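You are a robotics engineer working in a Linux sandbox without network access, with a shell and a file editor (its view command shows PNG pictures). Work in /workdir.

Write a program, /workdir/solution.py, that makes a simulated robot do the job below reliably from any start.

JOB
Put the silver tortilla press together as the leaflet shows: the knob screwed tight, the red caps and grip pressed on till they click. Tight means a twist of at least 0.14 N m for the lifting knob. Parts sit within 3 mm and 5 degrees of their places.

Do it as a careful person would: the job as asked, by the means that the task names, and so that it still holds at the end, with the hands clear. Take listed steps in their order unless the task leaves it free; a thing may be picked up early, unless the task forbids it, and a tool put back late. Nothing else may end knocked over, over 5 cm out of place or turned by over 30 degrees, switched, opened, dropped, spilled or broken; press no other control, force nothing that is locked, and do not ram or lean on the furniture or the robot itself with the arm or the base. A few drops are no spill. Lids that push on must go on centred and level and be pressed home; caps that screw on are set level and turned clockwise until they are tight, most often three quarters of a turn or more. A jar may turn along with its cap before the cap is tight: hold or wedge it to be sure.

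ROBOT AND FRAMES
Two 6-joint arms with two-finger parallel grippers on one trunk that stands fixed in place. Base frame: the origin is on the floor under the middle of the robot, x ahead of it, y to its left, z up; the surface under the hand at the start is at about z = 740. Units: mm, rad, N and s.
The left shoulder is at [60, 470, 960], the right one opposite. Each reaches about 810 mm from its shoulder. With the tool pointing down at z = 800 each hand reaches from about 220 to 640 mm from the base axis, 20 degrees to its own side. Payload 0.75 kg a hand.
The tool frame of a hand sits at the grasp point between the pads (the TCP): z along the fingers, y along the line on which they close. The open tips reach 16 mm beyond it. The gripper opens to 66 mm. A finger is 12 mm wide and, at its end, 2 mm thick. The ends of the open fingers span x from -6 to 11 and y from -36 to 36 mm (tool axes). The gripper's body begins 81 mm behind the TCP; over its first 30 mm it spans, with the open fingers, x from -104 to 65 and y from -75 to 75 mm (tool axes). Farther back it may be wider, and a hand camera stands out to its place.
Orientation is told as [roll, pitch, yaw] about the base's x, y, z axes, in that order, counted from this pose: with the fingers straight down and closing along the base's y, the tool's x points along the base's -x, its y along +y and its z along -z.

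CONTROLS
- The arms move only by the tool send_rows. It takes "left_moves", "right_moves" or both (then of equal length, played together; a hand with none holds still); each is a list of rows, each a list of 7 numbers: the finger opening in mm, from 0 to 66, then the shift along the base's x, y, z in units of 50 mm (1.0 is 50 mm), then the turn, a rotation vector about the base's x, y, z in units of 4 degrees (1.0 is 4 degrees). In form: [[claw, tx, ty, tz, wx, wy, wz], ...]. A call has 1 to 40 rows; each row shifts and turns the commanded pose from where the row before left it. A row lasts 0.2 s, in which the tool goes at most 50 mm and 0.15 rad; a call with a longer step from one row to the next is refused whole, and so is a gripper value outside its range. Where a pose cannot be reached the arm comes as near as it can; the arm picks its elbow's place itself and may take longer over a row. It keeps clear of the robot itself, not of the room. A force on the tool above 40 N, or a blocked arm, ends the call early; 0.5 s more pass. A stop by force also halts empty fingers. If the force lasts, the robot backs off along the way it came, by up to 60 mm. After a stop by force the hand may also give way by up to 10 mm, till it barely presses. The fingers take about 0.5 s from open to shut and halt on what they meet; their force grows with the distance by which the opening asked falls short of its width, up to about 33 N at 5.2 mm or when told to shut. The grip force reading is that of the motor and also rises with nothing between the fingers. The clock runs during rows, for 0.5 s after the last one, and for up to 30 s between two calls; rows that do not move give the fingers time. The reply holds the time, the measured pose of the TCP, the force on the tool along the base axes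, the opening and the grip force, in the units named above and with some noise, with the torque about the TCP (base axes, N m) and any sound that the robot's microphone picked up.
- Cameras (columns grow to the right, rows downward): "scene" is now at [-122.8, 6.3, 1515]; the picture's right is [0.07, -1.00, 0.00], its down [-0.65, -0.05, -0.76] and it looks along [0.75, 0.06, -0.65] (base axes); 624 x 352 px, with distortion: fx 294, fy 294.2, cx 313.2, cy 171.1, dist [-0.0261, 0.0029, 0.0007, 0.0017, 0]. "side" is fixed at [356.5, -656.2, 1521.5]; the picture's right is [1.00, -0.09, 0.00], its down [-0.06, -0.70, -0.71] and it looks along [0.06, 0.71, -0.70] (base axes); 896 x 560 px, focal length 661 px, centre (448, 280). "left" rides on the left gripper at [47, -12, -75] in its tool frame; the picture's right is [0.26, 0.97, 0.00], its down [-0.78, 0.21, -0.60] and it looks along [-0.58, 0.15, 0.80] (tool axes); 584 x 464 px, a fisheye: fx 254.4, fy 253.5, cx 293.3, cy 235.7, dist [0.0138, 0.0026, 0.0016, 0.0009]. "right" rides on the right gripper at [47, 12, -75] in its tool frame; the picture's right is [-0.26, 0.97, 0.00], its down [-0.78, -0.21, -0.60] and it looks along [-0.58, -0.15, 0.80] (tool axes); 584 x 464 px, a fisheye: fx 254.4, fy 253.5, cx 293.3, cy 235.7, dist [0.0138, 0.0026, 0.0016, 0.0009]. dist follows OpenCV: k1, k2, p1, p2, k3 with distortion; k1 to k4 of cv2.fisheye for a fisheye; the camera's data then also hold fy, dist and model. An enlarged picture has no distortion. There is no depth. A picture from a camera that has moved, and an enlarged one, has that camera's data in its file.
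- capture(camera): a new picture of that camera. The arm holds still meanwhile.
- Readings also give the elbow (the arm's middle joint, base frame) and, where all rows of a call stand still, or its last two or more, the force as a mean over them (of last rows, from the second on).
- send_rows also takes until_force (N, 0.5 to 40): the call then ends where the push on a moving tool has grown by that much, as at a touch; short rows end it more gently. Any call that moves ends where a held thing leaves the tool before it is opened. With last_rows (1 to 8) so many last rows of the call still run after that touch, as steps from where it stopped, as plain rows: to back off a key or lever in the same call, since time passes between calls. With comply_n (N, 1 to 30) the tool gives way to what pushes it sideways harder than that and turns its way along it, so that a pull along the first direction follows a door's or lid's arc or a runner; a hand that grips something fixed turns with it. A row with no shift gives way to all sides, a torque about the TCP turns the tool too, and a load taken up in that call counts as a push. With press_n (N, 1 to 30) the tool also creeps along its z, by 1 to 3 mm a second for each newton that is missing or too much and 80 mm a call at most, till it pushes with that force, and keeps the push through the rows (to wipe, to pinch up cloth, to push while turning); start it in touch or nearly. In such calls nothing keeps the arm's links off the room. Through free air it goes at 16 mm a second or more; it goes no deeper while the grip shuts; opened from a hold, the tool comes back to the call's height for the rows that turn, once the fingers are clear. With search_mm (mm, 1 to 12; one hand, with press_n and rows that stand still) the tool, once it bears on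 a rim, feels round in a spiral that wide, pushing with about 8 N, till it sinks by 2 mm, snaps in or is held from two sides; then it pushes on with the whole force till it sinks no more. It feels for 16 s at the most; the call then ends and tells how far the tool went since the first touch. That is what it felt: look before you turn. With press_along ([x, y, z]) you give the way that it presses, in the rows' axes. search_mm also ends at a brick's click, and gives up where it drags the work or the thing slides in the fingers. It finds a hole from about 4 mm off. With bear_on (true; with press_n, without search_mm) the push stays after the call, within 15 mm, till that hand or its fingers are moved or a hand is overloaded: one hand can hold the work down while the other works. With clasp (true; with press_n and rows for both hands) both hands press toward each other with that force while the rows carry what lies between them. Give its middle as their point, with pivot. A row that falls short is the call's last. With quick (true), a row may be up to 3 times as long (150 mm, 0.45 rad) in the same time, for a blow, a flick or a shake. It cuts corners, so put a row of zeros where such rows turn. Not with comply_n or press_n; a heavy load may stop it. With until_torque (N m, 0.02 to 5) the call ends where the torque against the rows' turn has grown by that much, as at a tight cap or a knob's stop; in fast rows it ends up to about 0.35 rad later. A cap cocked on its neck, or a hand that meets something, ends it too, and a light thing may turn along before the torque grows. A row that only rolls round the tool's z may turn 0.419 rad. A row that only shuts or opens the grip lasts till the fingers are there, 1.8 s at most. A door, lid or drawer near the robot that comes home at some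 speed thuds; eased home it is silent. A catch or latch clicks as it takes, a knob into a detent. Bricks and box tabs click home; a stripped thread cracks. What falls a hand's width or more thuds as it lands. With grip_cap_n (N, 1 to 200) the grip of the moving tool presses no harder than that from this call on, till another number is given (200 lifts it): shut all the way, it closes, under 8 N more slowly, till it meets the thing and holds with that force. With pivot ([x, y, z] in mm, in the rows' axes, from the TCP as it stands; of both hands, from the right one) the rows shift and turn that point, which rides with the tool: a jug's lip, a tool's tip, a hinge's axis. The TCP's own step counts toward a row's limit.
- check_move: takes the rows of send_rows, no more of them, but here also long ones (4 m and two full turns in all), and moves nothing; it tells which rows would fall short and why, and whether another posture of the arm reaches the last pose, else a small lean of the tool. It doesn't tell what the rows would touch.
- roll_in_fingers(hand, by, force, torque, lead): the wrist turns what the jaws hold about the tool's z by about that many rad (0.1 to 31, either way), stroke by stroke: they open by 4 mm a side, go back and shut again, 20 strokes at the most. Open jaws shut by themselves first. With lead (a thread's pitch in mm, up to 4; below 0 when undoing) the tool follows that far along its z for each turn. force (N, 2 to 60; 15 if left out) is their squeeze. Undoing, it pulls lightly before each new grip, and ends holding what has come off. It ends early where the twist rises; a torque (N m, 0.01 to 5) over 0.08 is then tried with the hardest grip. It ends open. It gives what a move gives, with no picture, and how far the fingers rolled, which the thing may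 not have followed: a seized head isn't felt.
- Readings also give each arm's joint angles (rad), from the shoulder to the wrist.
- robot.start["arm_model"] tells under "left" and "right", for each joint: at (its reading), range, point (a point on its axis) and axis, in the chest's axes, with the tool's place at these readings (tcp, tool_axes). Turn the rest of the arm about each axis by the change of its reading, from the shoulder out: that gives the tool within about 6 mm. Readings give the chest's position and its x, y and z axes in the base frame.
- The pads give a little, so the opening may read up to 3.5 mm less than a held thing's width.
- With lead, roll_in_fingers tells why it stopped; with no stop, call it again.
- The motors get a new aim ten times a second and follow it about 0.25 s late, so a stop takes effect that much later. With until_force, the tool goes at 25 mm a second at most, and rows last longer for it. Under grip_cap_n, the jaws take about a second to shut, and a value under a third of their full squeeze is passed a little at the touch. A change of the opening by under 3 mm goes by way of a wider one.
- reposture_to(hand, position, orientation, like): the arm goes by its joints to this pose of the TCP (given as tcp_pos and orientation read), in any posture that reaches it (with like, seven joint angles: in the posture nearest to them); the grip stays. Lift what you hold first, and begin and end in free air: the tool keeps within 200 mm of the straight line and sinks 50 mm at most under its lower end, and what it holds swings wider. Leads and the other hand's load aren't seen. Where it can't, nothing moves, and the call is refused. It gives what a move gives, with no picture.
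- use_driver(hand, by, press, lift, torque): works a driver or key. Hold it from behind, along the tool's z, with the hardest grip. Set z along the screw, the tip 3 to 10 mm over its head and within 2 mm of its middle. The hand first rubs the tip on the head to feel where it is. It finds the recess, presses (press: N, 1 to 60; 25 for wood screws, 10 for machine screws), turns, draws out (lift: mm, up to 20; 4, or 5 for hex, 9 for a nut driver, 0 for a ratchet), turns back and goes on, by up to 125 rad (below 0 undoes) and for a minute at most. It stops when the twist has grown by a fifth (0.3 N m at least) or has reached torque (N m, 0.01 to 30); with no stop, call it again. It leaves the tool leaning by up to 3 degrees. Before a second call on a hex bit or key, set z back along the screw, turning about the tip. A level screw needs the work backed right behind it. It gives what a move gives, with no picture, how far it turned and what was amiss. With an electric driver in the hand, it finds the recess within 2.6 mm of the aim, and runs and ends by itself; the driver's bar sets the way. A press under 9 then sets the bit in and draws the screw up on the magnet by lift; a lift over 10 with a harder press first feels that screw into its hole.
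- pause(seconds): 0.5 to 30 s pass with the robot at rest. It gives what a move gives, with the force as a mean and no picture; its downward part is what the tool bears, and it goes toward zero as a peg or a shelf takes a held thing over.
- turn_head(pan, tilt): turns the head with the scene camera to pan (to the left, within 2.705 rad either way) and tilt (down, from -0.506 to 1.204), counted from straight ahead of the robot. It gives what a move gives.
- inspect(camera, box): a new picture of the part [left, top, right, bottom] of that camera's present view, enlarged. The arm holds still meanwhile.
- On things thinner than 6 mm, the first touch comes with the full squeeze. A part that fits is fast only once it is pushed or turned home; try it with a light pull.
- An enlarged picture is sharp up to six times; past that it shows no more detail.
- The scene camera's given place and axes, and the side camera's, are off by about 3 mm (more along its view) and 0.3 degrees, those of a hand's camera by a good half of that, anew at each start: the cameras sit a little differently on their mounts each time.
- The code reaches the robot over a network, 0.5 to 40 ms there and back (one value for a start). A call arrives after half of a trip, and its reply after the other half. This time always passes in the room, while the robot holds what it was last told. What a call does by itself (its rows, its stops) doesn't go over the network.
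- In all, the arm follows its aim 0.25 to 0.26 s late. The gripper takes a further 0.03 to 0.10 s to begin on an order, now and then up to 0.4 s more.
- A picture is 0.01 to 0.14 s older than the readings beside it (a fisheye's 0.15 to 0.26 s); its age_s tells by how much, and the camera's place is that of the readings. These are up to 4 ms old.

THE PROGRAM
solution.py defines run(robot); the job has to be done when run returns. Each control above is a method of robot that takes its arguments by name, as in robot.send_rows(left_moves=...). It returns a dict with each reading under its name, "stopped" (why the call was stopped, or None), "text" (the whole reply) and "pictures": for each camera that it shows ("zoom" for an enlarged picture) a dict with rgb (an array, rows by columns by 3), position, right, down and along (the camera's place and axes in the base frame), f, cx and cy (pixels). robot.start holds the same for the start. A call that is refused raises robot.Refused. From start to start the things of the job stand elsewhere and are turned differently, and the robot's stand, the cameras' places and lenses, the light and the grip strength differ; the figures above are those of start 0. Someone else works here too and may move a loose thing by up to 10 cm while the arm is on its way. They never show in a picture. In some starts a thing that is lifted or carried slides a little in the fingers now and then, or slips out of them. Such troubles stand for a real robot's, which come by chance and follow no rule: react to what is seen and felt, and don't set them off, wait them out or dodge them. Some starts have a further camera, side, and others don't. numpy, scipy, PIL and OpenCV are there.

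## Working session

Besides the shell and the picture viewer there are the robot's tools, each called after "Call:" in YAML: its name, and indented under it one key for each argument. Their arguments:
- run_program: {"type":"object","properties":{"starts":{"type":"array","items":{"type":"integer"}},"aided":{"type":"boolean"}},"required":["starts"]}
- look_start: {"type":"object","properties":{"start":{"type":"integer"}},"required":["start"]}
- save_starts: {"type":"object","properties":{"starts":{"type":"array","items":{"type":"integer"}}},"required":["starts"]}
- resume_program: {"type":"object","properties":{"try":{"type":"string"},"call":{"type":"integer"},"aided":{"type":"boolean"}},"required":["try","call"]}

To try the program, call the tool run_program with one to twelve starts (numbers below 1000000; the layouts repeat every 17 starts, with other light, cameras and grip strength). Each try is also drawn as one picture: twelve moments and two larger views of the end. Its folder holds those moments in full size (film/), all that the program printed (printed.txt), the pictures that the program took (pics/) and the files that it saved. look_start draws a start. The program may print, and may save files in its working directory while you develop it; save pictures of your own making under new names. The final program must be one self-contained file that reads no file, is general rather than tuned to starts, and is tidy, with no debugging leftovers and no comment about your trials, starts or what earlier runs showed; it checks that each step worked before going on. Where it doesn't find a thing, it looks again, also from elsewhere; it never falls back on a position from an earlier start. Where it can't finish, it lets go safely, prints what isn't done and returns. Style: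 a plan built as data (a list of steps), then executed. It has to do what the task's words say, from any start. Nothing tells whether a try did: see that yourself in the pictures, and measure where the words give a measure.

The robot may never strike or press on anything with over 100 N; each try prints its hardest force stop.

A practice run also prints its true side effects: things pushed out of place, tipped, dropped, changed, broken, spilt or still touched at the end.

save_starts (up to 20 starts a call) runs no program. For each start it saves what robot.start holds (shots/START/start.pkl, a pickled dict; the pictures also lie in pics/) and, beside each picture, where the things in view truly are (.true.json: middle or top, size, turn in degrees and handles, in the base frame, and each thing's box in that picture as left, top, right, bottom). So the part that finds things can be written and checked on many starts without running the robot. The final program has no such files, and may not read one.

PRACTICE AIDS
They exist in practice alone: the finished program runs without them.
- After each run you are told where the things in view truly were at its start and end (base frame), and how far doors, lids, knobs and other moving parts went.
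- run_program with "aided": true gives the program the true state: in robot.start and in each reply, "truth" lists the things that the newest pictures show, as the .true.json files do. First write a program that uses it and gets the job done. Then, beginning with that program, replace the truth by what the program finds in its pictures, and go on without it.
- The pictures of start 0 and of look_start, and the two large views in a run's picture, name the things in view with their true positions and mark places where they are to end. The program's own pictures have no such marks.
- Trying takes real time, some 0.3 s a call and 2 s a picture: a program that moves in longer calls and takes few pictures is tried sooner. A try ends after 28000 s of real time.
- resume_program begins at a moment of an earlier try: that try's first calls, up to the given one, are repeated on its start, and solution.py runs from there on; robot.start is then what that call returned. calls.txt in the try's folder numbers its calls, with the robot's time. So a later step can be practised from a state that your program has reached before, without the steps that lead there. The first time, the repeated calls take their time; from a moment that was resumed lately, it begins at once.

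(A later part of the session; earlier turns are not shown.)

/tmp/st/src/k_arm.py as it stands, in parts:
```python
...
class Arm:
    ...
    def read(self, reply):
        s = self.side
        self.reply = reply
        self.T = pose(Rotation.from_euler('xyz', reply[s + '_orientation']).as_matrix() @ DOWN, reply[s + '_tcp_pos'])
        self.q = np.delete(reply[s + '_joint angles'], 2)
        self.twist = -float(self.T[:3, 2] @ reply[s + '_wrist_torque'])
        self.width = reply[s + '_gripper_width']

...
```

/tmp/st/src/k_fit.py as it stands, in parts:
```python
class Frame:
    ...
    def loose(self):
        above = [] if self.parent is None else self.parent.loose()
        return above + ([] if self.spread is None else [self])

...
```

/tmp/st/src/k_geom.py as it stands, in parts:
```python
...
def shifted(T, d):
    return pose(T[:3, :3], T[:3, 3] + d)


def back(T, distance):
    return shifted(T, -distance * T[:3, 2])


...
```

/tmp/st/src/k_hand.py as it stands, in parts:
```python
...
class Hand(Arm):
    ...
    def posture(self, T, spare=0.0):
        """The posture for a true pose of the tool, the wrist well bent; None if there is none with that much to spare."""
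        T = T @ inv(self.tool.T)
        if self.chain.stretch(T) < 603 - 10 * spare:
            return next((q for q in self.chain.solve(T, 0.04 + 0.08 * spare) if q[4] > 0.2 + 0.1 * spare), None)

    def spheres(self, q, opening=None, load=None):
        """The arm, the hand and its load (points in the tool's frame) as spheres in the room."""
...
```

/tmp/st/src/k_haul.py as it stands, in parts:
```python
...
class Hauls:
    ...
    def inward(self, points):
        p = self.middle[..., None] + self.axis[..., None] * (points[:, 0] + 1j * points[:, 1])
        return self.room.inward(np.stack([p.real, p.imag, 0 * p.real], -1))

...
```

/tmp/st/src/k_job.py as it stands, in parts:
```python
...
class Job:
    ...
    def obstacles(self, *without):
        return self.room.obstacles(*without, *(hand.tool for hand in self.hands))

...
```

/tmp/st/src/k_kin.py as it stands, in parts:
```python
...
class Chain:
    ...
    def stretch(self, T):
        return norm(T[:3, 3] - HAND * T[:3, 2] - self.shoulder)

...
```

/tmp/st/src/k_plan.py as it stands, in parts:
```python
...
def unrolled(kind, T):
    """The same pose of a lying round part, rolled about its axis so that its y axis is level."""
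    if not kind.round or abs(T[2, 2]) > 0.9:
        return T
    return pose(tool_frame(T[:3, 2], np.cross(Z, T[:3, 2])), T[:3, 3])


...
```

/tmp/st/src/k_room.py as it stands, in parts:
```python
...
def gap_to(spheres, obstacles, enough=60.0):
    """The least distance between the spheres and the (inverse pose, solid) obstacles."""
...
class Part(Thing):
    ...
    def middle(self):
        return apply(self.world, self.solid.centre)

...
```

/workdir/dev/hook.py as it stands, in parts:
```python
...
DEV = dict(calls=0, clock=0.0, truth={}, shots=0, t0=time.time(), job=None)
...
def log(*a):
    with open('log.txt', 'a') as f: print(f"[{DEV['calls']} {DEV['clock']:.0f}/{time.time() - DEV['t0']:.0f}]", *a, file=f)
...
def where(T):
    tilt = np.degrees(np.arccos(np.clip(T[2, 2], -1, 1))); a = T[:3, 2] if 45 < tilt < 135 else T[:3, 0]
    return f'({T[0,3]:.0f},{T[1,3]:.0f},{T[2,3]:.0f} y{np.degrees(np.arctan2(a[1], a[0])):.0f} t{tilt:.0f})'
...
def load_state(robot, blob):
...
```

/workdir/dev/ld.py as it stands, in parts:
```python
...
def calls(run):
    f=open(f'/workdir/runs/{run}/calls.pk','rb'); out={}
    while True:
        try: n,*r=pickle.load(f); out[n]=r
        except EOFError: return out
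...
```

```bash
cd /workdir; cat src/k_steps.py
```

```text
PECKS = [0 * Z, 0 * Z] + [r * turn(a)[:3, 0] for r, first in ((2.6, 0), (4.6, 0), (3.6, 45)) for a in first + vec(0, 180, 90, 270)]
SOFT_GRIP, FIRM_GRIP, FULL_GRIP, TIGHT = 15, 23, 200, 0.24


def misfit(part):
    """How far a seated part's middle is from its place (mm) and how far it is turned (degrees)."""
    off = inv(part.seat.T) @ part.T
    turned = np.arccos(min(off[2, 2], 1.0)) if part.kind.round else norm(rotvec(off[:3, :3]))
    return norm(apply(off, part.solid.centre) - part.solid.centre), np.degrees(turned)


def lies_true(part, within):
    shift, turned = misfit(part)
    return shift < within and turned < 3.5


class Fitting:
    """A held part on its way into its seat. Places are those of its tip, in the seat's axes."""

    def __init__(self, job, seat, hold):
        self.job, self.seat, self.hold, self.hand = job, seat, hold, hold.hand
        self.part, self.on, self.eyes = hold.hand.held, job.seated(seat.on), [hold.hand]
        self.bearing, job.room.latched = 0 * Z, False

    @property
    def frame(self):
        return self.on.world @ self.seat.T @ pose(None, self.seat.tip)

    def tool(self, place, roll=0.0):
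        tip = pose(None, self.seat.tip)
        return self.frame @ pose(rot(Y * np.radians(-roll)), place) @ inv(tip) @ self.hold.turn @ inv(self.part.T)

    def error(self, point=None):
        """Where the tip, or another point of the part, is from where it belongs."""
        point = self.seat.tip if point is None else point
        return apply(inv(self.on.world @ self.seat.T) @ self.part.world @ inv(self.hold.turn), point) - point

    def look(self, span=NEAR):
        look(self.eyes, [self.part, self.job.base], span)

    def steer(self, place, roll=0.0, within=0.8):
        self.hand.slide(self.tool(place, roll), step=6.0, within=within, point=apply(self.part.T, self.seat.tip))
        self.note()

    def push(self, place, roll=0.0):
        self.hand.slide(self.tool(place, roll), step=2.5, touching=True)
        self.note()

    def note(self):
        self.hand.way_out = (self.seat.mouth + 15 - self.error()[2]) * self.frame[:3, 2]

    def watch(self, sides, spot, busy, nearest):
        """Has the other hand's camera watch a spot of the base, from one of the sides."""
        other, T = self.hand.other, self.job.base.world
        sides = sides @ T[:3, :3].T - 0.25 * other.chain.sign * Y
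        place = lookout(other, apply(T, spot), sides, np.vstack([self.hold.spheres, *busy]), nearest)
        if place is not None:
            other.go(place, 10.0)
            self.eyes.append(other)

    def back_up(self):
        """Has the other hand hold what the part goes on; the lever is set straight and kept down."""
        other = self.hand.other
        (straighten if self.on.kind is LEVER else take)(other, self.on, self.hold.helper)
        if self.on.kind is LEVER:
            other.exert = self.bearing = -4 * Z
            other.play([other.aim])
        elif misfit(self.on)[0] > 5.0:
            raise Trouble('the pin has slid out of its hinge')
        self.eyes.append(other)

    def call_other(self):
        """Brings the other hand to back the work or to watch it."""
        seat = self.seat
        if seat.backed:
            self.back_up()
        elif seat is LOWER_SEAT:
            self.watch(seat.views, seat.spot, [], 170)
        elif seat is not KNOB_SEAT:
            sweep = [as_spheres(self.part.points(self.tool(d * Z) @ self.part.T), 1.0) for d in (0, seat.hover)]
            self.watch(seat.views, seat.spot, sweep, 85)
        self.look(LOST)

    def come_in(self):
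        """Brings the part before its seat."""
        self.hand.go(self.tool(self.seat.hover * Z))
        self.call_other()
        self.hand.check_hold()

    def check_line(self):
        """A part that has gone in lies along the axis of its seat."""
        if norm(self.error(self.part.solid.centre)[:2]) > 6.5:
            self.part.seat = None
            raise Trouble(f'the {self.part.name} lies askew')

    def enter_fork(self):
        """A knuckle fits its fork too closely to drop in: it goes in rolled, feels for one ear and is set straight."""
        roll = 7.0 if self.part.kind is LEVER else 5.0
        first = min((1, -1), key=lambda k: self.hand.chain.stretch(self.tool(30 * Z, k * roll)))
        for k, aside in ((first, 0), (first, 2), (-first, 0)):
            self.steer(((4 + aside) * k, 0, 35), k * roll, 1.5)
            self.look()
            self.steer(((4 + aside) * k, 0, 29), k * roll)
            for x, z, share in ((4 + aside, 20.5, 1), (-6, 16.5, 1), (-4, 12, 0.7)):
                self.push((x * k, 0, z), k * roll * share)
            self.look()
            if self.error()[2] < 19.5:
                return self.push(6 * Z)
            self.push(35 * Z)
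        raise Trouble(f'the {self.part.name} does not go between the ears')

    def set_down(self, height):
        """Floats the part just over its seat, corrects, and lowers it."""
        for _ in range(3):
            self.look()
            self.hand.slide(self.tool(height * Z), step=5.0, within=0.7, point=PINCH)
            self.push(-3 * Z)
            self.look()
            if max(norm(self.error(p) * (1, 1, 0.4)) for p in (self.seat.tip, self.part.solid.centre)) < 1.7:
                return
            self.push(height * Z)
        self.push(-3 * Z)

    def thrust(self, aside, depth):
        """Pushes the part on for as long as it follows, steering against the sag that would make it bind."""
        goal = self.error()[2]
        while self.error()[2] - goal < 5.5 and goal > depth - 7:
            goal = max(self.error()[2] - 9, depth - 7)
            line = aside * np.clip(goal / (0.8 * self.seat.mouth), 0.3, 1)
            self.push(line + np.clip(0.7 * (line - self.error()), -3, 3) * (1, 1, 0) + goal * Z)

    def insert(self, depth):
        """Slides the part in along its axis to within that depth of home; where it sticks, it is tried a little aside.

        The two ends of the grip look much alike: if one does not go on at all, the other is the open one."""
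        self.steer((self.seat.mouth + 6) * Z, within=1.2)
        self.look()
        pecks, deepest = PECKS[:6 if self.part.kind is GRIP else None], self.seat.mouth
        while pecks:
            aside = pecks.pop(0)
            self.steer(aside + min(self.error()[2] + 3, self.seat.mouth + 3) * Z, within=0.7)
            self.thrust(aside, depth)
            if not self.hand.feels() and self.error()[2] < self.seat.mouth - 9:
                self.hand_over()
                break
            self.look()
            if self.error()[2] < depth:
                return self.check_line()
            self.hand.check_hold()
            if self.error()[2] < deepest - 3.5:
                pecks, deepest = PECKS[1:], self.error()[2]
        if self.part.kind is GRIP and self.hand.held is not None and deepest == self.seat.mouth:
            self.part.T = turned_over(self.part)
        raise Trouble(f'the {self.part.name} does not slide home')

    def squeeze(self, force, from_here=False):
        """The two hands push the part and the work together."""
        hands, axis = (self.hand, self.hand.other), self.frame[:3, 2]
        hands[0].exert, hands[1].exert = -force * axis, force * axis + self.bearing
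        rows = [hand.rows([hand.q + hand.trim if from_here else hand.aim] * 3) for hand in hands]
        rows = [r + [r[0][:1] + [0] * 6] * (max(map(len, rows)) - len(r)) for r in rows]
        reply = self.job.robot.send_rows(**{hand.side + '_moves': r for hand, r in zip(hands, rows)})
        for hand in hands:
            hand.read(reply)
            if reply['stopped']:
                hand.rest()
        return not reply['stopped']

    def click(self):
        """Presses harder and harder till the part clicks, then eases off without any pull on it.

        Between tries the fingers pinch anew, which frees a part that sits cocked."""
        room, self.part.seat = self.job.room, self.seat
        for most in (12, 18, 24, 30):
            for force in range(3, most + 1, 3):
                if not self.squeeze(force) or room.latched:
                    break
            self.squeeze(3, from_here=True)
            if room.latched:
                break
            if self.error()[2] < 4:
                self.squeeze(1)
                for hand in self.eyes[:2 if self.part.kind is CAP else 1]:
                    hand.grip(hand.grasp.width + 6)
                    hand.pinch(hand.grasp)
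        self.look()
        if not room.latched and self.job.attempt > 2:
            room.latched = norm(self.error() * (0.4, 0.4, 1)) < 1.0
        for hand in self.eyes:
            hand.claw = hand.grasp.width + 14
        self.squeeze(1)

    def hand_over(self):
        """From now on the part goes with what it sits on."""
        self.part.attach(self.on, inv(self.on.world) @ self.part.world @ inv(self.hold.turn))
        self.part.seat, self.hand.held = self.seat, None

    def leave(self):
        """Lets the part go in its seat and makes sure that it stays there."""
        job, part = self.job, self.part
        self.hand_over()
        for hand in self.eyes:
            if hand.grasp is not None:
                hand.let_go()
        with suppress(Unseen):
            look(self.eyes, [job.base], FAR)
        part.fast = job.room.latched
        if min(p.score / p.kind.score for p in (job.base, part)) < 0.6:
            job.confirm(part)


def bring(job, seat):
    fitting = Fitting(job, seat, job.fetch(seat))
    fitting.come_in()
    return fitting


def regrasp(job, seat, holds):
    """Takes hold again of a part in its seat."""
    part, hold = job.seated(seat), cheapest(holds.values())
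    if hold is None:
        raise Trouble(f'no hand can take hold of the {part.name} in its place')
    hold.hand.other.go_home()
    take(hold.hand, part, hold)
    own(hold.hand, part, hold)
    part.seat = seat
    return Fitting(job, seat, hold)


def haul_base(job, haul, drift):
    """Draws the base along; drift: that of the room when the haul was planned."""
    base, hand, room = job.base, haul.hold.hand, job.room
    hand.other.go_home()
    take(hand, base, haul.hold)
    own(hand, base, haul.hold)
    base.seat, lift = BASE_SEAT, (5.5 if haul.raised else 2.0) * Z
    poses = [shifted(T, room.drift - drift) for T in haul.poses]
    hand.exert = lift
    if haul.raised:
        hand.slide(haul.stance(poses[0]) @ haul.hold.T, step=4.0, within=3.0)
    for i in range(2, len(poses), 4):
        hand.exert, hand.wring = lift + 0.8 * vec(haul.force[i].real, haul.force[i].imag, 0), 0.8 * haul.wring[i]
        hand.slide(*[haul.stance(T) @ haul.hold.T for T in poses[i - 1:i + 3]], touching=True)
    hand.exert, hand.wring = 0 * Z, 0.0
    hand.slide(room.standing(poses[-1]) @ haul.hold.T, step=4.0, touching=True)
    base.attach(None, room.standing(base.world))
    hand.let_go()


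def lifters_of(job, *without):
    """The hands that can get at the upper plate once the small parts and the given ones are out of the way."""
    bares = (job.obstacles(*job.small([], socketed), *without) for socketed in (False, True))
    holds = (picks_of(job.hands, job.upper, bare) or slides_of(job.hands, job.upper, bare) for bare in bares)
    return {hand for hand, _ in next(filter(None, holds), {})}


def bring_near(job, seat):
    """Clears the front of the bench and draws the base there, where both hands reach all round it."""
    base, upper, hands = job.base, job.upper, job.hands
    for _ in range(7):
        lifters, fixtures, job.station = lifters_of(job), job.fixtures(), None
        if lifters and station_cost(hands, base.T, fixtures, lifters, 0.8) < 20:
            job.station = base.T
            job.clear(job.zone())
            job.park(upper, job.zone(), ready=True)
            job.station = None
            return
        best, hauls, stays = np.inf, [], [] if lifters else [(inv(upper.T), upper.solid)]
        for cost, T in stations(hands, base, fixtures, stays, lifters or lifters_of(job, base) or hands):
            found = plan_hauls(hands, base, T, fixtures + stays)
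            if found and cost + sum(haul.cost for haul in found) < best:
                best, hauls, job.station = cost + sum(haul.cost for haul in found), found, T
        if not hauls:
            break
        drift, zone = job.room.drift, job.zone()
        for haul in hauls:
            zone += [shadow(base.points(a), base.points(b)) for a, b in zip(haul.poses[::4], haul.poses[4::4])]
            zone += [shadow(below(haul.spheres, 800))]
        for part in job.small([]):
            job.park(part, zone)
        for part in [upper] * bool(lifters) + [p for p in job.loose() if p.kind is PIN]:
            job.park(part, zone, ready=True)
        job.clear(zone, but=upper)
        haul_base(job, hauls[0], drift)
        job.survey()
    raise Trouble('the base cannot be brought to where both hands reach it')


def lay_plate(job, seat):
    """Lays a plate in its place."""
    if job.seated(seat) is None:
        fitting = bring(job, seat)
        if seat is LOWER_SEAT:
            fitting.steer(12 * Z, within=1.5)
        else:
            fitting.enter_fork()
        fitting.set_down(7.0 if seat is LOWER_SEAT else 3.5)
        fitting.leave()
        if lies_true(fitting.part, 2.3):
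            return
    centre(job, seat, 2.0)


def centre(job, seat, within=1.4):
    """Shifts a seated plate within its play till it lies in the middle of its place."""
    part = job.seated(seat)
    for allowed in (within, within + 0.3, within + 0.6, 2.8):
        job.look_over()
        if lies_true(part, allowed):
            return
        if allowed == 2.8:
            break
        fitting = regrasp(job, seat, all_holds(job.hands, part.kind.grasps, part.kind, part.world, 8 * Z, job.obstacles(),
                                               play=15.0, roll=0.3, reach=LAY_REACH + 15, spare=0.4))
        fitting.hand.exert = part.kind.weight * Z
        fitting.watch(LOWER_SEAT.views, LOWER_SEAT.spot, [], 150)
        fitting.look(LOST)
        fitting.set_down(7.0 if seat is LOWER_SEAT else 2.0)
        fitting.leave()
    raise Trouble(f'the {part.name} does not lie true')


def lay_lever(job, seat):
    """Lays the lever in its fork, and slides it along there till its eye lies between the holes of the ears."""
    lever, base = job.seated(seat), job.base

    def place():
        return base.world @ shifted(seat.T, lever.T[1, 3] * Y + FORK * Y)

    if lever is None:
        fitting = bring(job, seat)
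        fitting.enter_fork()
        fitting.look()
        fitting.steer(3 * Z)
        fitting.push(-3 * Z)
        fitting.hand_over()
        lever, hold = fitting.part, fitting.hold
    else:
        hold = cheapest(job.goals(seat).values())
        if hold is None:
            raise Trouble('no hand reaches the lever')
        hold.hand.other.go_home()
        approach(hold.hand, hold, lambda: place() @ inv(hold.turn), [base])
    hand = hold.hand
    hand.grasp = hold.grasp
    for allowed in (1.0, 1.2, 1.4, 1.6, 1.9, 2.2, 0):
        hand.relax()
        hand.grip(hold.opening)
        with suppress(Unseen):
            look([hand], [lever, base])
        if lever.score < 0.6 * LEVER.score:
            hand.let_go()
            job.confirm(lever)
            raise Trouble('the lever does not lie in its fork')
        shift = base.world[:3, 1] * -(lever.T[1, 3] + FORK)
        if norm(shift) < allowed:
            return hand.let_go()
        if allowed:
            hand.slide(place() @ hold.grasp.T, step=4.0, within=1.0, point=PINCH)
            hand.pinch(hold.grasp)
            hand.slide(shifted(hand.now, shift), step=2.0, within=0.5, point=PINCH)
    raise Trouble('the eye of the lever does not line up with the ears')


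def slip_in(job, seat):
    """Slides a pin through its hinge, or the knob onto its stud; if that has failed before, the hinge is lined up anew."""
    part, depth = job.seated(seat), 2.5 if seat.kind is PIN else 8.0
    if part is not None:
        job.confirm(part)
    if part is None:
        if job.attempt and seat is HINGE_PIN:
            centre(job, UPPER_SEAT)
        if job.attempt and seat is PIVOT_PIN:
            lay_lever(job, LEVER_SEAT)
        fitting = bring(job, seat)
    elif misfit(part)[0] > depth + 2:
        fitting = regrasp(job, seat, job.goals(seat))
        part.seat = None
        fitting.call_other()
    else:
        return
    fitting.insert(depth)
    fitting.leave()


def press_on(job, seat):
    """Presses a cap or the grip on till it clicks, while the other hand holds the pin or the lever against it."""
    part = job.seated(seat)
    if part is None:
        if job.attempt and seat.kind is CAP:
            slip_in(job, seat.on)
        fitting = bring(job, seat)
        fitting.insert(8.0 if seat.kind is CAP else 20.0)
    else:
        job.confirm(part)
        if part.fast:
            return
        fitting = regrasp(job, seat, job.goals(seat))
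        fitting.call_other()
        fitting.check_line()
    fitting.click()
    fitting.leave()
    if not fitting.part.fast:
        raise Trouble(f'the {fitting.part.name} has not clicked home')


def twist_home(hand):
    """Turns on in small steps with a firm grip; tells whether the twist rose to the tight one."""
    hand.grip(0, grip_cap_n=FIRM_GRIP)
    twists = [0.0]
    for _ in range(30):
        angle = hand.chain.sign * hand.aim[5] + 0.02
        if angle > 3.0:
            break
        hand.roll(angle, 0.02)
        twists.append(hand.twist)
        if not hand.feels():
            raise Trouble('the knob has slipped from the fingers')
        if np.mean(twists[-2:]) > TIGHT:
            return True
    return False


def screw_tight(job, seat):
    """Turns the knob stroke by stroke, the wrist's axis on the knob's, till it is tight."""
    if job.attempt:
        slip_in(job, seat)
    knob, hold = job.seated(seat), cheapest(job.goals(seat).values())
    if hold is None:
        raise Trouble('no hand reaches the knob')
    hand = hold.hand
    hand.other.go_home()
    hand.claw = 46.0
    hand.go(back(knob.world @ hold.T, 18))
    seen = []
    for angle in (0.54, -2.6):
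        hand.roll(angle, 0.3)
        look([hand], [job.base], FAR)
        seen.append(hand.T @ inv(hand.now) @ knob.world)
    axis, hand.tool.T = unit(seen[0][:3, 2] + seen[1][:3, 2]), np.eye(4)
    point = np.mean([apply(T @ hold.T, PINCH[2] * Z) for T in seen], 0)
    R = tool_frame(-axis, hand.T[:3, 1])
    try:
        for stroke in range(16):
            depth = 2 + min(0.8 * stroke, max(knob.T[2, 3] - STUD[2], 0))
            hand.slide(pose(R, point + (PINCH[2] - depth) * axis), step=5.0, within=0.8, point=PINCH)
            hand.relax()
            hand.pinch(hold.grasp, grip_cap_n=SOFT_GRIP)
            hand.exert = -3 * axis
            if not hand.roll(2.5, 0.14, until_torque=0.12) and twist_home(hand):
                break
            hand.exert = 0 * axis
            hand.grip(44)
            hand.roll(-2.6, 0.3)
        else:
            raise Trouble('the knob does not get tight')
    finally:
        hand.relax()
        hand.grip(44, grip_cap_n=FULL_GRIP)
    hand.let_go()
    look([hand], [job.base], FAR)
    if misfit(knob)[0] > 3.0:
        raise Trouble('the knob has not gone down on its stud')


def check(job, seat):
    """Looks the finished press over, and swings the lever to the middle of its play."""
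    grip, lever = job.seated(GRIP_SEAT), job.seated(LEVER_SEAT)
    for allowed in (1.6, 2.0, 2.4, 3.0):
        job.look_over(grip)
        if lies_true(lever, allowed):
            return
        hold = cheapest(all_holds(job.hands, GRIP.grasps, GRIP, job.base.world @ GRIP_SEAT.on_base, 0 * Z,
                                  job.obstacles(grip), play=32.0, roll=0.25, spare=0.4).values())
        if hold is not None and allowed < 3.0:
            hold.hand.other.go_home()
            straighten(hold.hand, grip, hold)
            hold.hand.let_go()
    raise Trouble('the lever does not lie true')


PLAN = [
    ('set the base where both hands reach it', bring_near, BASE_SEAT),
    ('lay the lower plate on the base', lay_plate, LOWER_SEAT),
    ('lay the upper plate between the low ears', lay_plate, UPPER_SEAT),
    ('push a pin through the hinge', slip_in, HINGE_PIN),
    ('press a cap on the hinge pin', press_on, HINGE_CAP),
    ('set the knob on its stud', slip_in, KNOB_SEAT),
    ('screw the knob tight', screw_tight, KNOB_SEAT),
    ('centre the upper plate', centre, UPPER_SEAT),
    ('lay the lever between the tall ears', lay_lever, LEVER_SEAT),
    ('push a pin through the lever', slip_in, PIVOT_PIN),
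    ('press a cap on the lever pin', press_on, PIVOT_CAP),
    ('press the grip on the lever', press_on, GRIP_SEAT),
    ('look the press over', check, BASE_SEAT),
]


def carry_through(job, step, seat, fresh):
    """Does a step, after trouble again from a new survey; gives the last trouble if it cannot be done."""
    for job.attempt in range(10):
        try:
            if job.attempt or fresh:
                job.survey()
            return step(job, seat)
        except Exception as trouble:
            reason = str(trouble)
            job.recover()
    return reason


def run(robot):
    job = Job(robot)
    for i, (name, step, seat) in enumerate(PLAN):
        reason = carry_through(job, step, seat, fresh=i == 0)
        if reason is not None:
            print(f'Could not {name}: {reason}.')
            print('Not done: ' + '; '.join(name for name, _, _ in PLAN[i:]) + '.')
            return
    job.recover()
    print('The tortilla press is put together.')
```

```bash
cd /workdir; cat > dev/t40.py <<'E'
exec(open('/workdir/dev/ld.py').read())
job=load_state(None, open('/workdir/runs/048_start88/tr_634.pk','rb').read()); DEV['job']=job
for p in job.room.parts: print(p.name, where(p.world), p.seat is not None)
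cap=[p for p in job.loose() if p.kind is CAP and p.middle[0]>600][0]
T=unrolled(CAP,cap.world); obs=job.obstacles()
print('inward',job.room.inward(cap.middle), cap.middle)
hand=job.hands[1]
for g in CAP.grasps:
    tools=T@CAP.turns@g.T
    for i in np.flatnonzero((tools[:,2,2]<-0.2)&(np.abs(tools[:,2,1])<0.15)):
        poses=[tools[i],back(tools[i],50),shifted(tools[i],45*Z)]
        qs=[hand.posture(A,0.4) for A in poses]
        gap=gap_to(hand.spheres(qs[0],33),obs,6.0) if qs[0] is not None else None
        print(g.slant,g.cost,i,tools[i][:3,2].round(2),[round(hand.chain.stretch(A)) for A in poses],[q is not None for q in qs],gap)
E
python3 dev/t40.py; grep -E 'STEP|TROUBLE' runs/048_start88/log.txt | head -20; cat src/k_kin.py
```

```text
base (377,-54,740 y94 t0) True
upper plate (378,-53,772 y94 t0) True
lower plate (379,-53,766 y94 t0) True
lever (487,-46,819 y94 t0) True
pin (484,-10,818 y-85 t90) True
pin (265,-25,784 y-86 t90) True
grip (433,277,740 y12 t0) False
knob (416,-97,783 y94 t0) True
cap (266,-37,784 y94 t90) True
cap (635,-347,750 y73 t91) False
inward -22.55522643287253 [ 637.7 -338.6  750.1]
20 0 0 [-0.3 -0.9 -0.3] [730, 760, 723] [False, False, False] None
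-20 0 12 [-0.3 -0.9 -0.3] [730, 760, 722] [False, False, False] None
40 0 0 [-0.2 -0.7 -0.6] [697, 720, 693] [False, False, False] None
-40 0 12 [-0.2 -0.7 -0.6] [696, 720, 692] [False, False, False] None
48 0 0 [-0.2 -0.7 -0.7] [681, 702, 679] [False, False, False] None
-48 0 12 [-0.2 -0.7 -0.7] [681, 701, 678] [False, False, False] None
60 0 0 [-0.1 -0.5 -0.9] [657, 673, 657] [False, False, False] None
-60 0 12 [-0.1 -0.5 -0.9] [656, 672, 656] [False, False, False] None
75 0 0 [-0.1 -0.3 -1. ] [626, 636, 627] [False, False, False] None
-75 0 12 [-0.1 -0.3 -1. ] [626, 635, 627] [False, False, False] None
90 0 0 [-0. -0. -1.] [597, 599, 599] [False, False, False] None
-90 0 12 [-0. -0. -1.] [596, 599, 598] [False, True, True] None
135 0 0 [ 0.2  0.7 -0.7] [537, 526, 534] [True, True, True] -32.91466433388757
-135 0 12 [ 0.2  0.7 -0.7] [537, 526, 534] [True, True, True] -26.948064372975523
150 0 0 [ 0.2  0.8 -0.5] [535, 524, 529] [True, True, True] -45.62961332297914
-150 0 12 [ 0.2  0.8 -0.5] [535, 524, 529] [True, True, True] -41.4007785507398
45 6 0 [-0.2 -0.7 -0.7] [690, 712, 687] [False, False, False] None
-45 6 12 [-0.2 -0.7 -0.7] [689, 711, 687] [False, False, False] None
55 6 0 [-0.2 -0.6 -0.8] [670, 688, 669] [False, False, False] None
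-55 6 12 [-0.2 -0.6 -0.8] [669, 687, 668] [False, False, False] None
[4 2/10] STEP 0 set the base where both hands reach it
[146 234/888] STEP 1 lay the lower plate on the base
[218 321/1094] STEP 2 lay the upper plate between the low ears
[270 383/1249] STEP 3 push a pin through the hinge
[321 454/1401] STEP 4 press a cap on the hinge pin
[377 523/1587] STEP 5 set the knob on its stud
[410 564/1665] STEP 6 screw the knob tight
[488 733/1992] STEP 7 centre the upper plate
[495 746/2022] STEP 8 lay the lever between the tall ears
[570 841/2214] STEP 9 push a pin through the lever
[627 911/2376] STEP 10 press a cap on the lever pin
[634 930/2402] TROUBLE no hand can pick up the cap @ press_on bring fetch picks
[654 969/2488] TROUBLE no hand can pick up the cap @ press_on bring fetch picks
[674 1007/2565] TROUBLE no hand can pick up the cap @ press_on bring fetch picks
[693 1043/2644] TROUBLE no hand can pick up the cap @ press_on bring fetch picks
[712 1079/2724] TROUBLE no hand can pick up the cap @ press_on bring fetch picks
[731 1116/2806] TROUBLE no hand can pick up the cap @ press_on bring fetch picks
[751 1154/2888] TROUBLE no hand can pick up the cap @ press_on bring fetch picks
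[770 1191/2959] TROUBLE no hand can pick up the cap @ press_on bring fetch picks
[789 1228/3036] TROUBLE no hand can pick up the cap @ press_on bring fetch picks
UPPER_ARM, FOREARM, HAND, ELBOW_BEND = 305.94, 300.0, 199.7, 0.1974
LIMITS = np.array([[-3.05, 3.05], [-1.81, 1.22], [0.2, 3.10], [-3.05, 3.05], [-1.83, 2.19], [-3.05, 3.05]])


class Chain:
    """Kinematics of one arm; q holds waist, shoulder, elbow, forearm roll, wrist pitch and wrist roll."""

    def __init__(self, side):
        self.sign = 1 if side == 'right' else -1
        self.shoulder = vec(60, -470 * self.sign, 960)

    def links(self, q):
        """Elbow, wrist, forearm axes and tool pose."""
        waist = rot(Z * self.sign * q[0])
        elbow = self.shoulder + waist @ rot(Y * (q[1] + ELBOW_BEND)) @ Z * UPPER_ARM
        fore = waist @ rot(Y * (q[1] + q[2]))
        wrist = elbow + fore[:, 2] * FOREARM
        R = fore @ rot(Z * self.sign * q[3]) @ rot(Y * q[4]) @ rot(Z * self.sign * q[5])
        return elbow, wrist, fore, pose(R, wrist + R[:, 2] * HAND)

    def forward(self, q):
        return self.links(q)[3]

    def jacobian(self, q):
        elbow, wrist, fore, T = self.links(q)
        bend = fore @ rot(Z * self.sign * q[3]) @ Y
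        axes = np.array([Z * self.sign, fore[:, 1], fore[:, 1], fore[:, 2] * self.sign, bend, T[:3, 2] * self.sign])
        points = np.array([self.shoulder, self.shoulder, elbow, wrist, wrist, wrist])
        return np.vstack([np.cross(axes, T[:3, 3] - points).T, axes.T])

    def stretch(self, T):
        return norm(T[:3, 3] - HAND * T[:3, 2] - self.shoulder)

    def leverage(self, T):
        """How far out from the shoulder the hand and its load weigh."""
        out = (T[:3, 3] - self.shoulder)[:2]
        return 0.4 * norm(out) + 0.6 * norm(out - HAND * T[:2, 2])

    def solve(self, T, margin=0.0):
        """The postures that reach the pose, the joints that far within their limits."""
        w = T[:3, 3] - HAND * T[:3, 2] - self.shoulder
        d = norm(w)
        if not 120 < d < UPPER_ARM + FOREARM - 0.5:
            return []
        heading = np.arctan2(w[1], w[0])
        upper = np.arccos(w[2] / d) - np.arccos((UPPER_ARM ** 2 + d * d - FOREARM ** 2) / (2 * UPPER_ARM * d))
        fore = upper + np.arccos((d * d - UPPER_ARM ** 2 - FOREARM ** 2) / (2 * UPPER_ARM * FOREARM))
        M = (rot(Z * heading) @ rot(Y * fore)).T @ T[:3, :3]
        found = []
        for s in (1, -1):
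            q = vec(self.sign * heading, upper - ELBOW_BEND, fore - upper + ELBOW_BEND,
                    self.sign * np.arctan2(s * M[1, 2], s * M[0, 2]), s * np.arccos(np.clip(M[2, 2], -1, 1)),
                    self.sign * np.arctan2(s * M[2, 1], -s * M[2, 0]))
            if (q > LIMITS[:, 0] + margin).all() and (q < LIMITS[:, 1] - margin).all():
                found.append(q)
        return found

    def near(self, T, q, margin=0.0):
        """The posture for the pose that lies next to q, or None."""
        found = [p for p in self.solve(T, margin) if np.abs(p - q)[3:].max() < 1.5]
        return min(found, key=lambda p: norm(p - q)) if found else None
```

```bash
cd /workdir; cat > dev/t41.py <<'E'
exec(open('/workdir/dev/ld.py').read())
import glob
np.set_printoptions(precision=3)
for run in sorted(glob.glob('/workdir/runs/04[468]_start*')):
    run=os.path.basename(run)
    try: L=open(f'/workdir/runs/{run}/log.txt').read().splitlines()
    except Exception: continue
    C=calls(run)
    for n,(name,k,r) in C.items():
        if r.get('stopped') and 'block' in str(r['stopped']):
            side='left' if 'left_moves' in k else 'right'
            p=C[n-1][2] if side+'_tcp_pos' in C[n-1][2] else C[n-2][2] if side+'_tcp_pos' in C[n-2][2] else C[n-3][2]
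            rows=np.array(k[side+'_moves'])
            print(run,n,side,len(rows),'w',p[side+'_gripper_width'],p[side+'_tcp_pos'],'->',r[side+'_tcp_pos'],np.array(r[side+'_joint angles'])-p[side+'_joint angles'])
            print('   ',(rows[:4,1:4]*50).round(0).tolist())
E
python3 dev/t41.py; cat runs/049_start86/printed.txt | head -30
```

```text
046_start69 115 right 25 w 11.6 [442.5, -63.4, 829.1] -> [449.3, -91.7, 843.6] [ 0.    -0.037  0.    -0.003  0.02   0.164  0.021]
    [[6.0, -1.0, 41.0], [5.0, -11.0, 39.0], [1.0, -17.0, 20.0], [1.0, -16.0, -4.0]]
048_start86 149 right 21 w 11.7 [441.2, -64.6, 828.7] -> [437.5, -95.7, 837.8] [ 0.011 -0.045  0.     0.033  0.     0.157  0.007]
    [[4.0, -3.0, 38.0], [3.0, -13.0, 39.0], [1.0, -15.0, 38.0], [-1.0, -18.0, 37.0]]
start 260.8 [441. -65. 829.] [ 0.918  0.576  0.     1.702 -0.894  0.37  -1.868] [-0.6, -1.1, -4.1] 
fast 262.2 [434. -76. 842.] [ 0.916  0.553  0.     1.623 -0.555  0.572 -2.246] [1.1, 1.0, -3.9] stopped in row 3 (right hand): the arm was blocked; the comm
wait 263.7 [434. -76. 841.] [ 0.916  0.555  0.     1.625 -0.557  0.571 -2.244] [0.7, 1.0, -4.8] 
wait 265.2 [434. -76. 840.] [ 0.916  0.555  0.     1.627 -0.557  0.571 -2.244] [-0.2, 0.1, -4.3] 
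slow 266.3 [428. -80. 841.] [ 0.916  0.55   0.     1.613 -0.494  0.623 -2.32 ] [0.2, 0.5, -9.5] 
slow 267.4 [430. -79. 871.] [ 0.916  0.503  0.     1.58  -0.447  0.693 -2.381] [0.4, 0.5, -9.6] 
slow 268.6 [431. -77. 901.] [ 0.916  0.466  0.     1.534 -0.408  0.771 -2.431] [1.1, 1.1, -10.2] 
```

```bash
cd /workdir; for s in 79 81 84 87; do echo == $s; grep -E 'TROUBLE' runs/048_start$s/log.txt; done; grep -n -B14 -A3 'TROUBLE' runs/048_start84/log.txt | cut -c1-220 | head -90
```

```text
== 79
[105 202/809] TROUBLE the left hand fell short (stopped in row 6 (left hand): the held thing left the tool; the commanded pose is now the measured one) @ bring_near park hop pick slide carry_out
[469 674/1947] TROUBLE the right fingers shut to 0 mm, not 22 @ press_on click pinch
[498 716/2029] TROUBLE the cap is not where it should be @ press_on regrasp take approach look
[573 816/2268] TROUBLE the left fingers shut to 7 mm, not 22 @ press_on click pinch
[595 847/2340] TROUBLE the cap is not in its place @ press_on confirm
[941 1378/3426] TROUBLE the pin has slid too far in the fingers @ slip_in insert check_hold
== 81
[335 530/1642] TROUBLE the right hand fell short (stopped in row 18 (right hand): the held thing left the tool; the commanded pose is now the measured one) @ slip_in bring come_in go travel carry_out
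[456 680/1942] TROUBLE the cap is not where it should be @ press_on bring fetch pick take approach look
[604 850/2344] TROUBLE the left fingers shut to 26 mm, not 22 @ press_on click pinch
[945 1388/3437] TROUBLE the pin has slid too far in the fingers @ slip_in insert check_hold
== 84
[55 139/648] TROUBLE the knob is not where it should be @ bring_near park hop pick take approach look
[203 325/1114] TROUBLE the pin is not where it should be @ bring_near park hop pick take approach look
[447 621/1759] TROUBLE the left hand cannot follow a straight way @ lay_plate leave let_go slide
[673 892/2352] TROUBLE the right fingers shut to 0 mm, not 22 @ press_on click pinch
[695 920/2419] TROUBLE the cap is not in its place @ press_on confirm
[1134 1540/3697] TROUBLE the cap is not where it should be @ press_on bring fetch pick take approach look
[1280 1700/4057] TROUBLE the right fingers shut to 28 mm, not 22 @ press_on click pinch
== 87
[536 753/2013] TROUBLE the cap has not clicked home @ press_on
1-[4 2/10] STEP 0 set the base where both hands reach it
2-[27 9/467]  survey base(623,158,752 y-90 t0) upper(617,-56,752 y-90 t0) lower(720,508,752 y67 t0) lever(548,518,770 y180 t0) pin(558,-191,752 y-4 t0) pin(498,-192,752 y-4 t0) grip(544,275,752 y-15 t0) knob(402,59,740 y
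3-[27 9/539]  take left grip (544,275,752 y-15 t0) s-60 c0.5
4-[30 103/560]    look l 32 ok grip:0.84/107 (6.3 1.4 8.5) tool (-0.8 -0.5 -1.1 -0.8 -0.9 -1.9) 
5-[34 107/568]    look l 3 ok grip:0.80/107 (0.7 0.0 -2.5) tool (-1.8 -0.4 0.1 -0.8 -1.0 -1.8) 
6-[39 112/575]   pinched w23.3 off (0.2 -0.3 -0.4 0.3 -0.1 0.0)
7-[42 115/582]    look l 3 ok grip:0.70/91 (-0.2 2.0 -0.8) tool (-1.8 -0.4 0.1 -0.8 -1.0 -1.8)  slip(-0.4 2.7 -0.9 1.4 0.8 2.4)
8-[42 115/582]  put (402,232,752 y-120 t90)
9-[45 123/600]    look l 3 ok grip:0.67/100 (-0.2 1.1 -1.3) tool (-0.5 0.2 0.0 -0.2 -0.3 -1.6)  slip(-0.6 1.8 -2.2 0.1 0.8 0.2)
10-[52 130/614]    look l 32 ok grip:0.89/108 (-2.7 1.1 0.1) tool (0.1 0.9 0.4 -0.2 0.6 -1.6) 
11-[52 130/634]  take left knob (408,57,740 y2 t0) s0 c0.3
12-[55 139/647]    look l 32 FAIL knob:0.02/63 (0.0 0.0 0.0) tool (0.0 0.3 0.1 -0.1 0.2 -1.5) 
13:[55 139/648] TROUBLE the knob is not where it should be @ bring_near park hop pick take approach look
14-[83 144/759]  survey base(629,157,752 y-90 t0) upper(624,-58,752 y-90 t0) lower(727,506,752 y67 t0) lever(555,517,770 y180 t1) pin(565,-193,752 y-8 t0) pin(505,-193,752 y-8 t0) grip(402,234,753 y-120 t91) knob(335,26,
15-[83 144/790]  take left grip (402,234,753 y-120 t91) s90 c0.3
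16-[87 180/809]    look l 32 ok grip:0.89/89 (-7.2 1.0 5.5) tool (2.2 -0.3 -4.9 0.0 0.3 -1.2) 
--
47-[176 289/1027]    look r 32 ok upper:0.72/243 (2.9 -1.2 -5.7) tool (-2.3 3.0 6.9 -0.7 -2.1 2.1) 
48-[179 292/1033]    look r 3 ok upper:0.70/236 (-0.8 -1.9 -0.7) tool (-2.1 3.5 7.1 -1.0 -1.9 2.0) 
49-[181 294/1036]   pinched w11.8 off (0.7 0.2 0.4 -0.0 0.3 0.2)
50-[181 294/1036]  draw to (409,-78,752 y-88 t2)
51-[182 298/1046]   drawn (405,-76,750 y-88 t1)
52-[186 302/1057]    look r 3 ok upper:0.63/210 (-1.7 -0.1 -0.2) tool (-2.1 3.5 7.1 -1.0 -1.9 2.0)  slip(-2.1 0.0 -0.1 0.4 1.3 0.3)
53-[186 302/1058]  put (336,-322,740 y-150 t0)
54-[189 306/1072]    look r 3 ok upper:0.58/208 (0.1 1.0 0.3) tool (-0.6 1.1 2.1 -0.3 -0.6 1.8)  slip(-1.5 1.1 0.1 0.8 -0.0 0.1)
55-[197 314/1089]    look r 32 ok upper:0.62/240 (-1.1 -6.1 0.3) tool (-0.0 3.8 1.6 -1.1 -0.5 1.3) 
56-[197 314/1094]  take right pin (563,-189,752 y-8 t0) s-60 c0.5
57-[200 322/1105]    look r 32 ok pin:0.36/113 (-5.7 -27.7 -9.4) tool (1.7 6.9 2.8 -2.7 1.3 -0.9) 
58-[203 325/1111]    look r 3 FAIL pin:0.31/129 (0.0 0.0 0.0) tool (1.7 6.9 2.8 -2.7 1.3 -0.9) 
59-[203 325/1112]    look r 15 FAIL pin:0.32/128 (0.0 0.0 0.0) tool (1.7 6.9 2.8 -2.7 1.3 -0.9) 
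60-[203 325/1114]    look r 32 FAIL pin:0.32/128 (0.0 0.0 0.0) tool (1.7 6.9 2.8 -2.7 1.3 -0.9) 
61:[203 325/1114] TROUBLE the pin is not where it should be @ bring_near park hop pick take approach look
62-[217 334/1171]  survey base(627,163,752 y-90 t0) upper(338,-331,739 y-156 t0) lower(724,512,752 y67 t0) lever(552,523,770 y180 t1) pin(563,-186,752 y-13 t1) pin(502,-187,752 y-4 t0) grip(334,245,752 y-30 t89) knob(247
63-[217 334/1192]  take right cap (388,-219,740 y30 t1) s-40 c0.4
64-[221 357/1210]    look r 32 ok cap:0.85/59 (4.5 -10.3 5.5) tool (-0.8 4.2 -2.7 -1.4 -0.4 -1.2) 
--
125-[420 600/1700]   push (0.0 0.0 7.0) -> (-1.1 -0.1 7.4)
126-[423 601/1706]    look lr 3 ok base:0.50/452 lower:0.69/232 (-0.3 0.4 0.4) (0.1 1.0 1.4) tool (0.9 -1.9 0.3 -3.5 1.6 -3.5) (1.1 0.3 -9.5 0.7 2.9 2.9)  slip(2.3 0.2 2.7 0.6 1.6 0.1)
127-[423 601/1706]     error (-1.6 -0.1 8.5) mid (-1.7 -0.1 8.5) base (340,-61,740 y-90 t0)
128-[427 605/1714]   push (-0.0 -0.0 -3.0) -> (0.9 0.5 3.3)
129-[430 606/1721]    look lr 3 ok base:0.49/463 lower:0.60/219 (-0.8 -0.4 -4.4) (-0.2 -0.6 -0.1) tool (1.0 -1.6 0.9 -3.9 1.6 -3.3) (1.4 0.4 -10.0 0.6 2.9 2.9)  slip(2.3 -0.6 1.4 -1.3 2.9 0.7)
130-[430 606/1721]     error (1.7 1.4 7.4) mid (1.0 1.1 7.4) base (340,-60,740 y-91 t0)
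131-[431 608/1723]   push (0.0 0.0 7.0) -> (1.3 1.2 9.6)
132-[434 608/1731]    look lr 3 ok base:0.52/459 lower:0.69/217 (-0.1 0.1 0.7) (0.7 1.0 1.8) tool (0.4 -2.5 0.4 -4.3 2.0 -3.3) (1.3 0.7 -11.2 0.7 2.9 3.1)  slip(2.0 -0.4 2.8 -1.7 3.2 0.6)
133-[434 608/1731]     error (0.5 0.7 10.9) mid (0.3 0.4 10.9) base (340,-61,740 y-91 t0)
134-[440 615/1743]   push (-0.0 -0.0 -3.0) -> (-0.4 -1.0 2.5)
135-[443 616/1751]    look lr 3 ok base:0.48/460 lower:0.65/221 (-1.1 -0.2 -6.9) (0.3 0.8 2.3) tool (0.4 -3.4 -0.3 -5.0 1.0 -2.8) (1.3 0.3 -13.6 0.7 3.3 2.8)  slip(1.8 -0.9 2.0 -5.3 5.2 1.2)
136-[443 616/1751]     error (0.0 0.8 11.6) mid (-0.9 0.7 11.6) base (340,-61,739 y-91 t1)
137-[444 617/1754]   push (0.0 0.0 7.0) -> (-0.6 0.0 10.0)
138-[445 618/1756]   push (-0.0 -0.0 -3.0) -> (-0.8 0.3 5.4)
139:[447 621/1759] TROUBLE the left hand cannot follow a straight way @ lay_plate leave let_go slide
140-[460 631/1799]  survey base(342,-59,740 y-91 t0) upper(340,-330,738 y-156 t0) lever(554,524,770 y180 t1) pin(296,125,743 y30 t83) pin(413,287,743 y88 t82) grip(336,246,752 y-30 t89) knob(249,163,740 y-180 t0) cap(582
141-[466 645/1818]    look lr 32 ok base:0.51/696 lower:0.71/394 (7.6 -1.0 3.1) tool (0.6 -1.0 -0.4 -0.0 -1.5 -2.3) (-4.6 2.7 -9.2 -3.9 -1.4 3.8) 
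142-[466 645/1818]   over; misfits lower(1.0 0.4)
--
230-[658 875/2310]     error (2.1 -0.8 5.3) mid (2.0 -0.6 5.3) base (332,-55,740 y-92 t0)
231-[659 877/2314]   squeeze 3 -> (1.9 -1.5 4.6) False
232-[660 878/2317]   squeeze 6 -> (1.8 -1.5 4.4) False
233-[661 879/2319]   squeeze 9 -> (1.9 -1.7 4.1) False
234-[662 880/2322]   squeeze 12 -> (1.8 -2.0 4.2) False
235-[663 881/2324]   squeeze 3 -> (1.6 -2.1 4.5) False
236-[664 882/2327]   squeeze 3 -> (1.6 -2.2 4.5) False
237-[665 884/2330]   squeeze 6 -> (1.8 -2.4 4.4) False
238-[666 885/2332]   squeeze 9 -> (2.1 -2.7 4.2) False
239-[667 886/2335]   squeeze 12 -> (2.6 -2.9 4.0) False
240-[668 887/2338]   squeeze 15 -> (3.0 -3.1 3.7) False
241-[669 888/2341]   squeeze 18 -> (3.4 -3.5 3.4) False
242-[670 889/2345]   squeeze 3 -> (3.5 -3.5 3.7) False
243-[671 890/2348]   squeeze 1 -> (3.6 -3.6 3.8) False
244:[673 892/2352] TROUBLE the right fingers shut to 0 mm, not 22 @ press_on click pinch
245-[689 907/2396]  survey base(340,-59,740 y-91 t0) lever(553,525,770 y180 t1) pin(295,126,743 y30 t83) grip(334,247,752 y-30 t89) knob(248,164,740 y-180 t0) cap(580,-66,752 y1 t0) drift (4.7 6.2 0.0)
246-[695 920/2419]    look lr 32 FAIL base:0.54/501 upper:0.63/668 lower:0.61/246 pin:0.76/40 cap:0.00/39 (0.0 0.0 0.0) (0.0 0.0 0.0) tool (-0.3 0.6 -0.3 0.0 0.2 -1.8) (-0.7 -0.9 -0.2 0.3 -0.1 3.1) 
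247:[695 920/2419] TROUBLE the cap is not in its place @ press_on confirm
248-[760 991/2604]  survey base(340,-59,740 y-91 t1) lever(553,525,770 y180 t1) pin(295,126,743 y30 t83) grip(334,247,752 y-30 t89) knob(248,164,740 y-180 t0) cap(580,-66,752 y18 t0) cap(622,-60,752 y-0 t0) drift (4.7 6.
249-[766 1000/2626]     pin slid (0.0 0.0 -1.0 0.0 0.0 0.0)
250-[766 1000/2627]    look lr 32 ok base:0.52/480 upper:0.62/666 lower:0.63/223 pin:0.70/64 (5.5 -2.8 3.3) (2.9 -6.5 5.8) tool (0.7 -0.2 -0.3 -0.0 -1.5 -1.7) (-3.9 3.4 -9.4 -3.7 -1.5 4.0) 
--
393-[1115 1513/3646]   push (0.2 -0.4 37.0) -> (-0.8 1.0 39.1)
394-[1116 1514/3650]   push (0.6 -0.7 30.1) -> (-0.5 1.4 31.7)
395-[1117 1515/3653]   push (0.4 -1.0 22.7) -> (-0.6 1.8 24.4)
396-[1118 1516/3655]   push (0.4 -1.3 15.4) -> (-0.7 2.0 17.0)
397-[1119 1518/3658]   push (0.5 -1.4 8.0) -> (-0.5 2.1 9.8)
398-[1120 1519/3660]   push (0.4 -1.5 0.8) -> (-0.8 2.5 4.2)
399-[1121 1521/3663]   push (0.6 -1.8 -4.5) -> (-1.0 2.5 -0.4)
400-[1124 1522/3668]    look lr 3 ok base:0.54/411 upper:0.48/179 lower:0.56/149 lever:0.67/116 pin:0.62/84 pin:0.74/25 knob:0.63/87 cap:0.00/0 (0.7 0.5 -2.4) (-0.2 2.4 -0.8) tool (1.9 -2.5 0.5 0.3 -0.3 -0.7) (8.4 4.9 -1
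401-[1124 1522/3668]     error (0.7 2.0 -0.8) mid (0.1 0.6 -0.8) base (332,-62,740 y-93 t0)
402-[1130 1527/3684]    look lr 15 ok base:0.54/506 upper:0.60/210 lower:0.56/175 lever:0.69/135 pin:0.61/137 pin:0.75/48 knob:0.72/107 cap:0.00/0 (1.5 -0.1 0.2) tool (1.6 -2.5 0.2 0.1 -0.4 -0.6) (8.4 5.0 -11.4 -4.6 4.3 
403-[1130 1527/3685]   left; misfits upper(2.4 0.3) lower(1.5 1.0) lever(2.4 1.3) pin(0.3 1.5) pin(1.6 0.6) knob(0.6 0.2) cap(0.0 0.0)
404-[1130 1527/3685] STEP 10 press a cap on the lever pin
405-[1131 1534/3690]  take right cap (617,-61,752 y-0 t0) s48 c3.0
```

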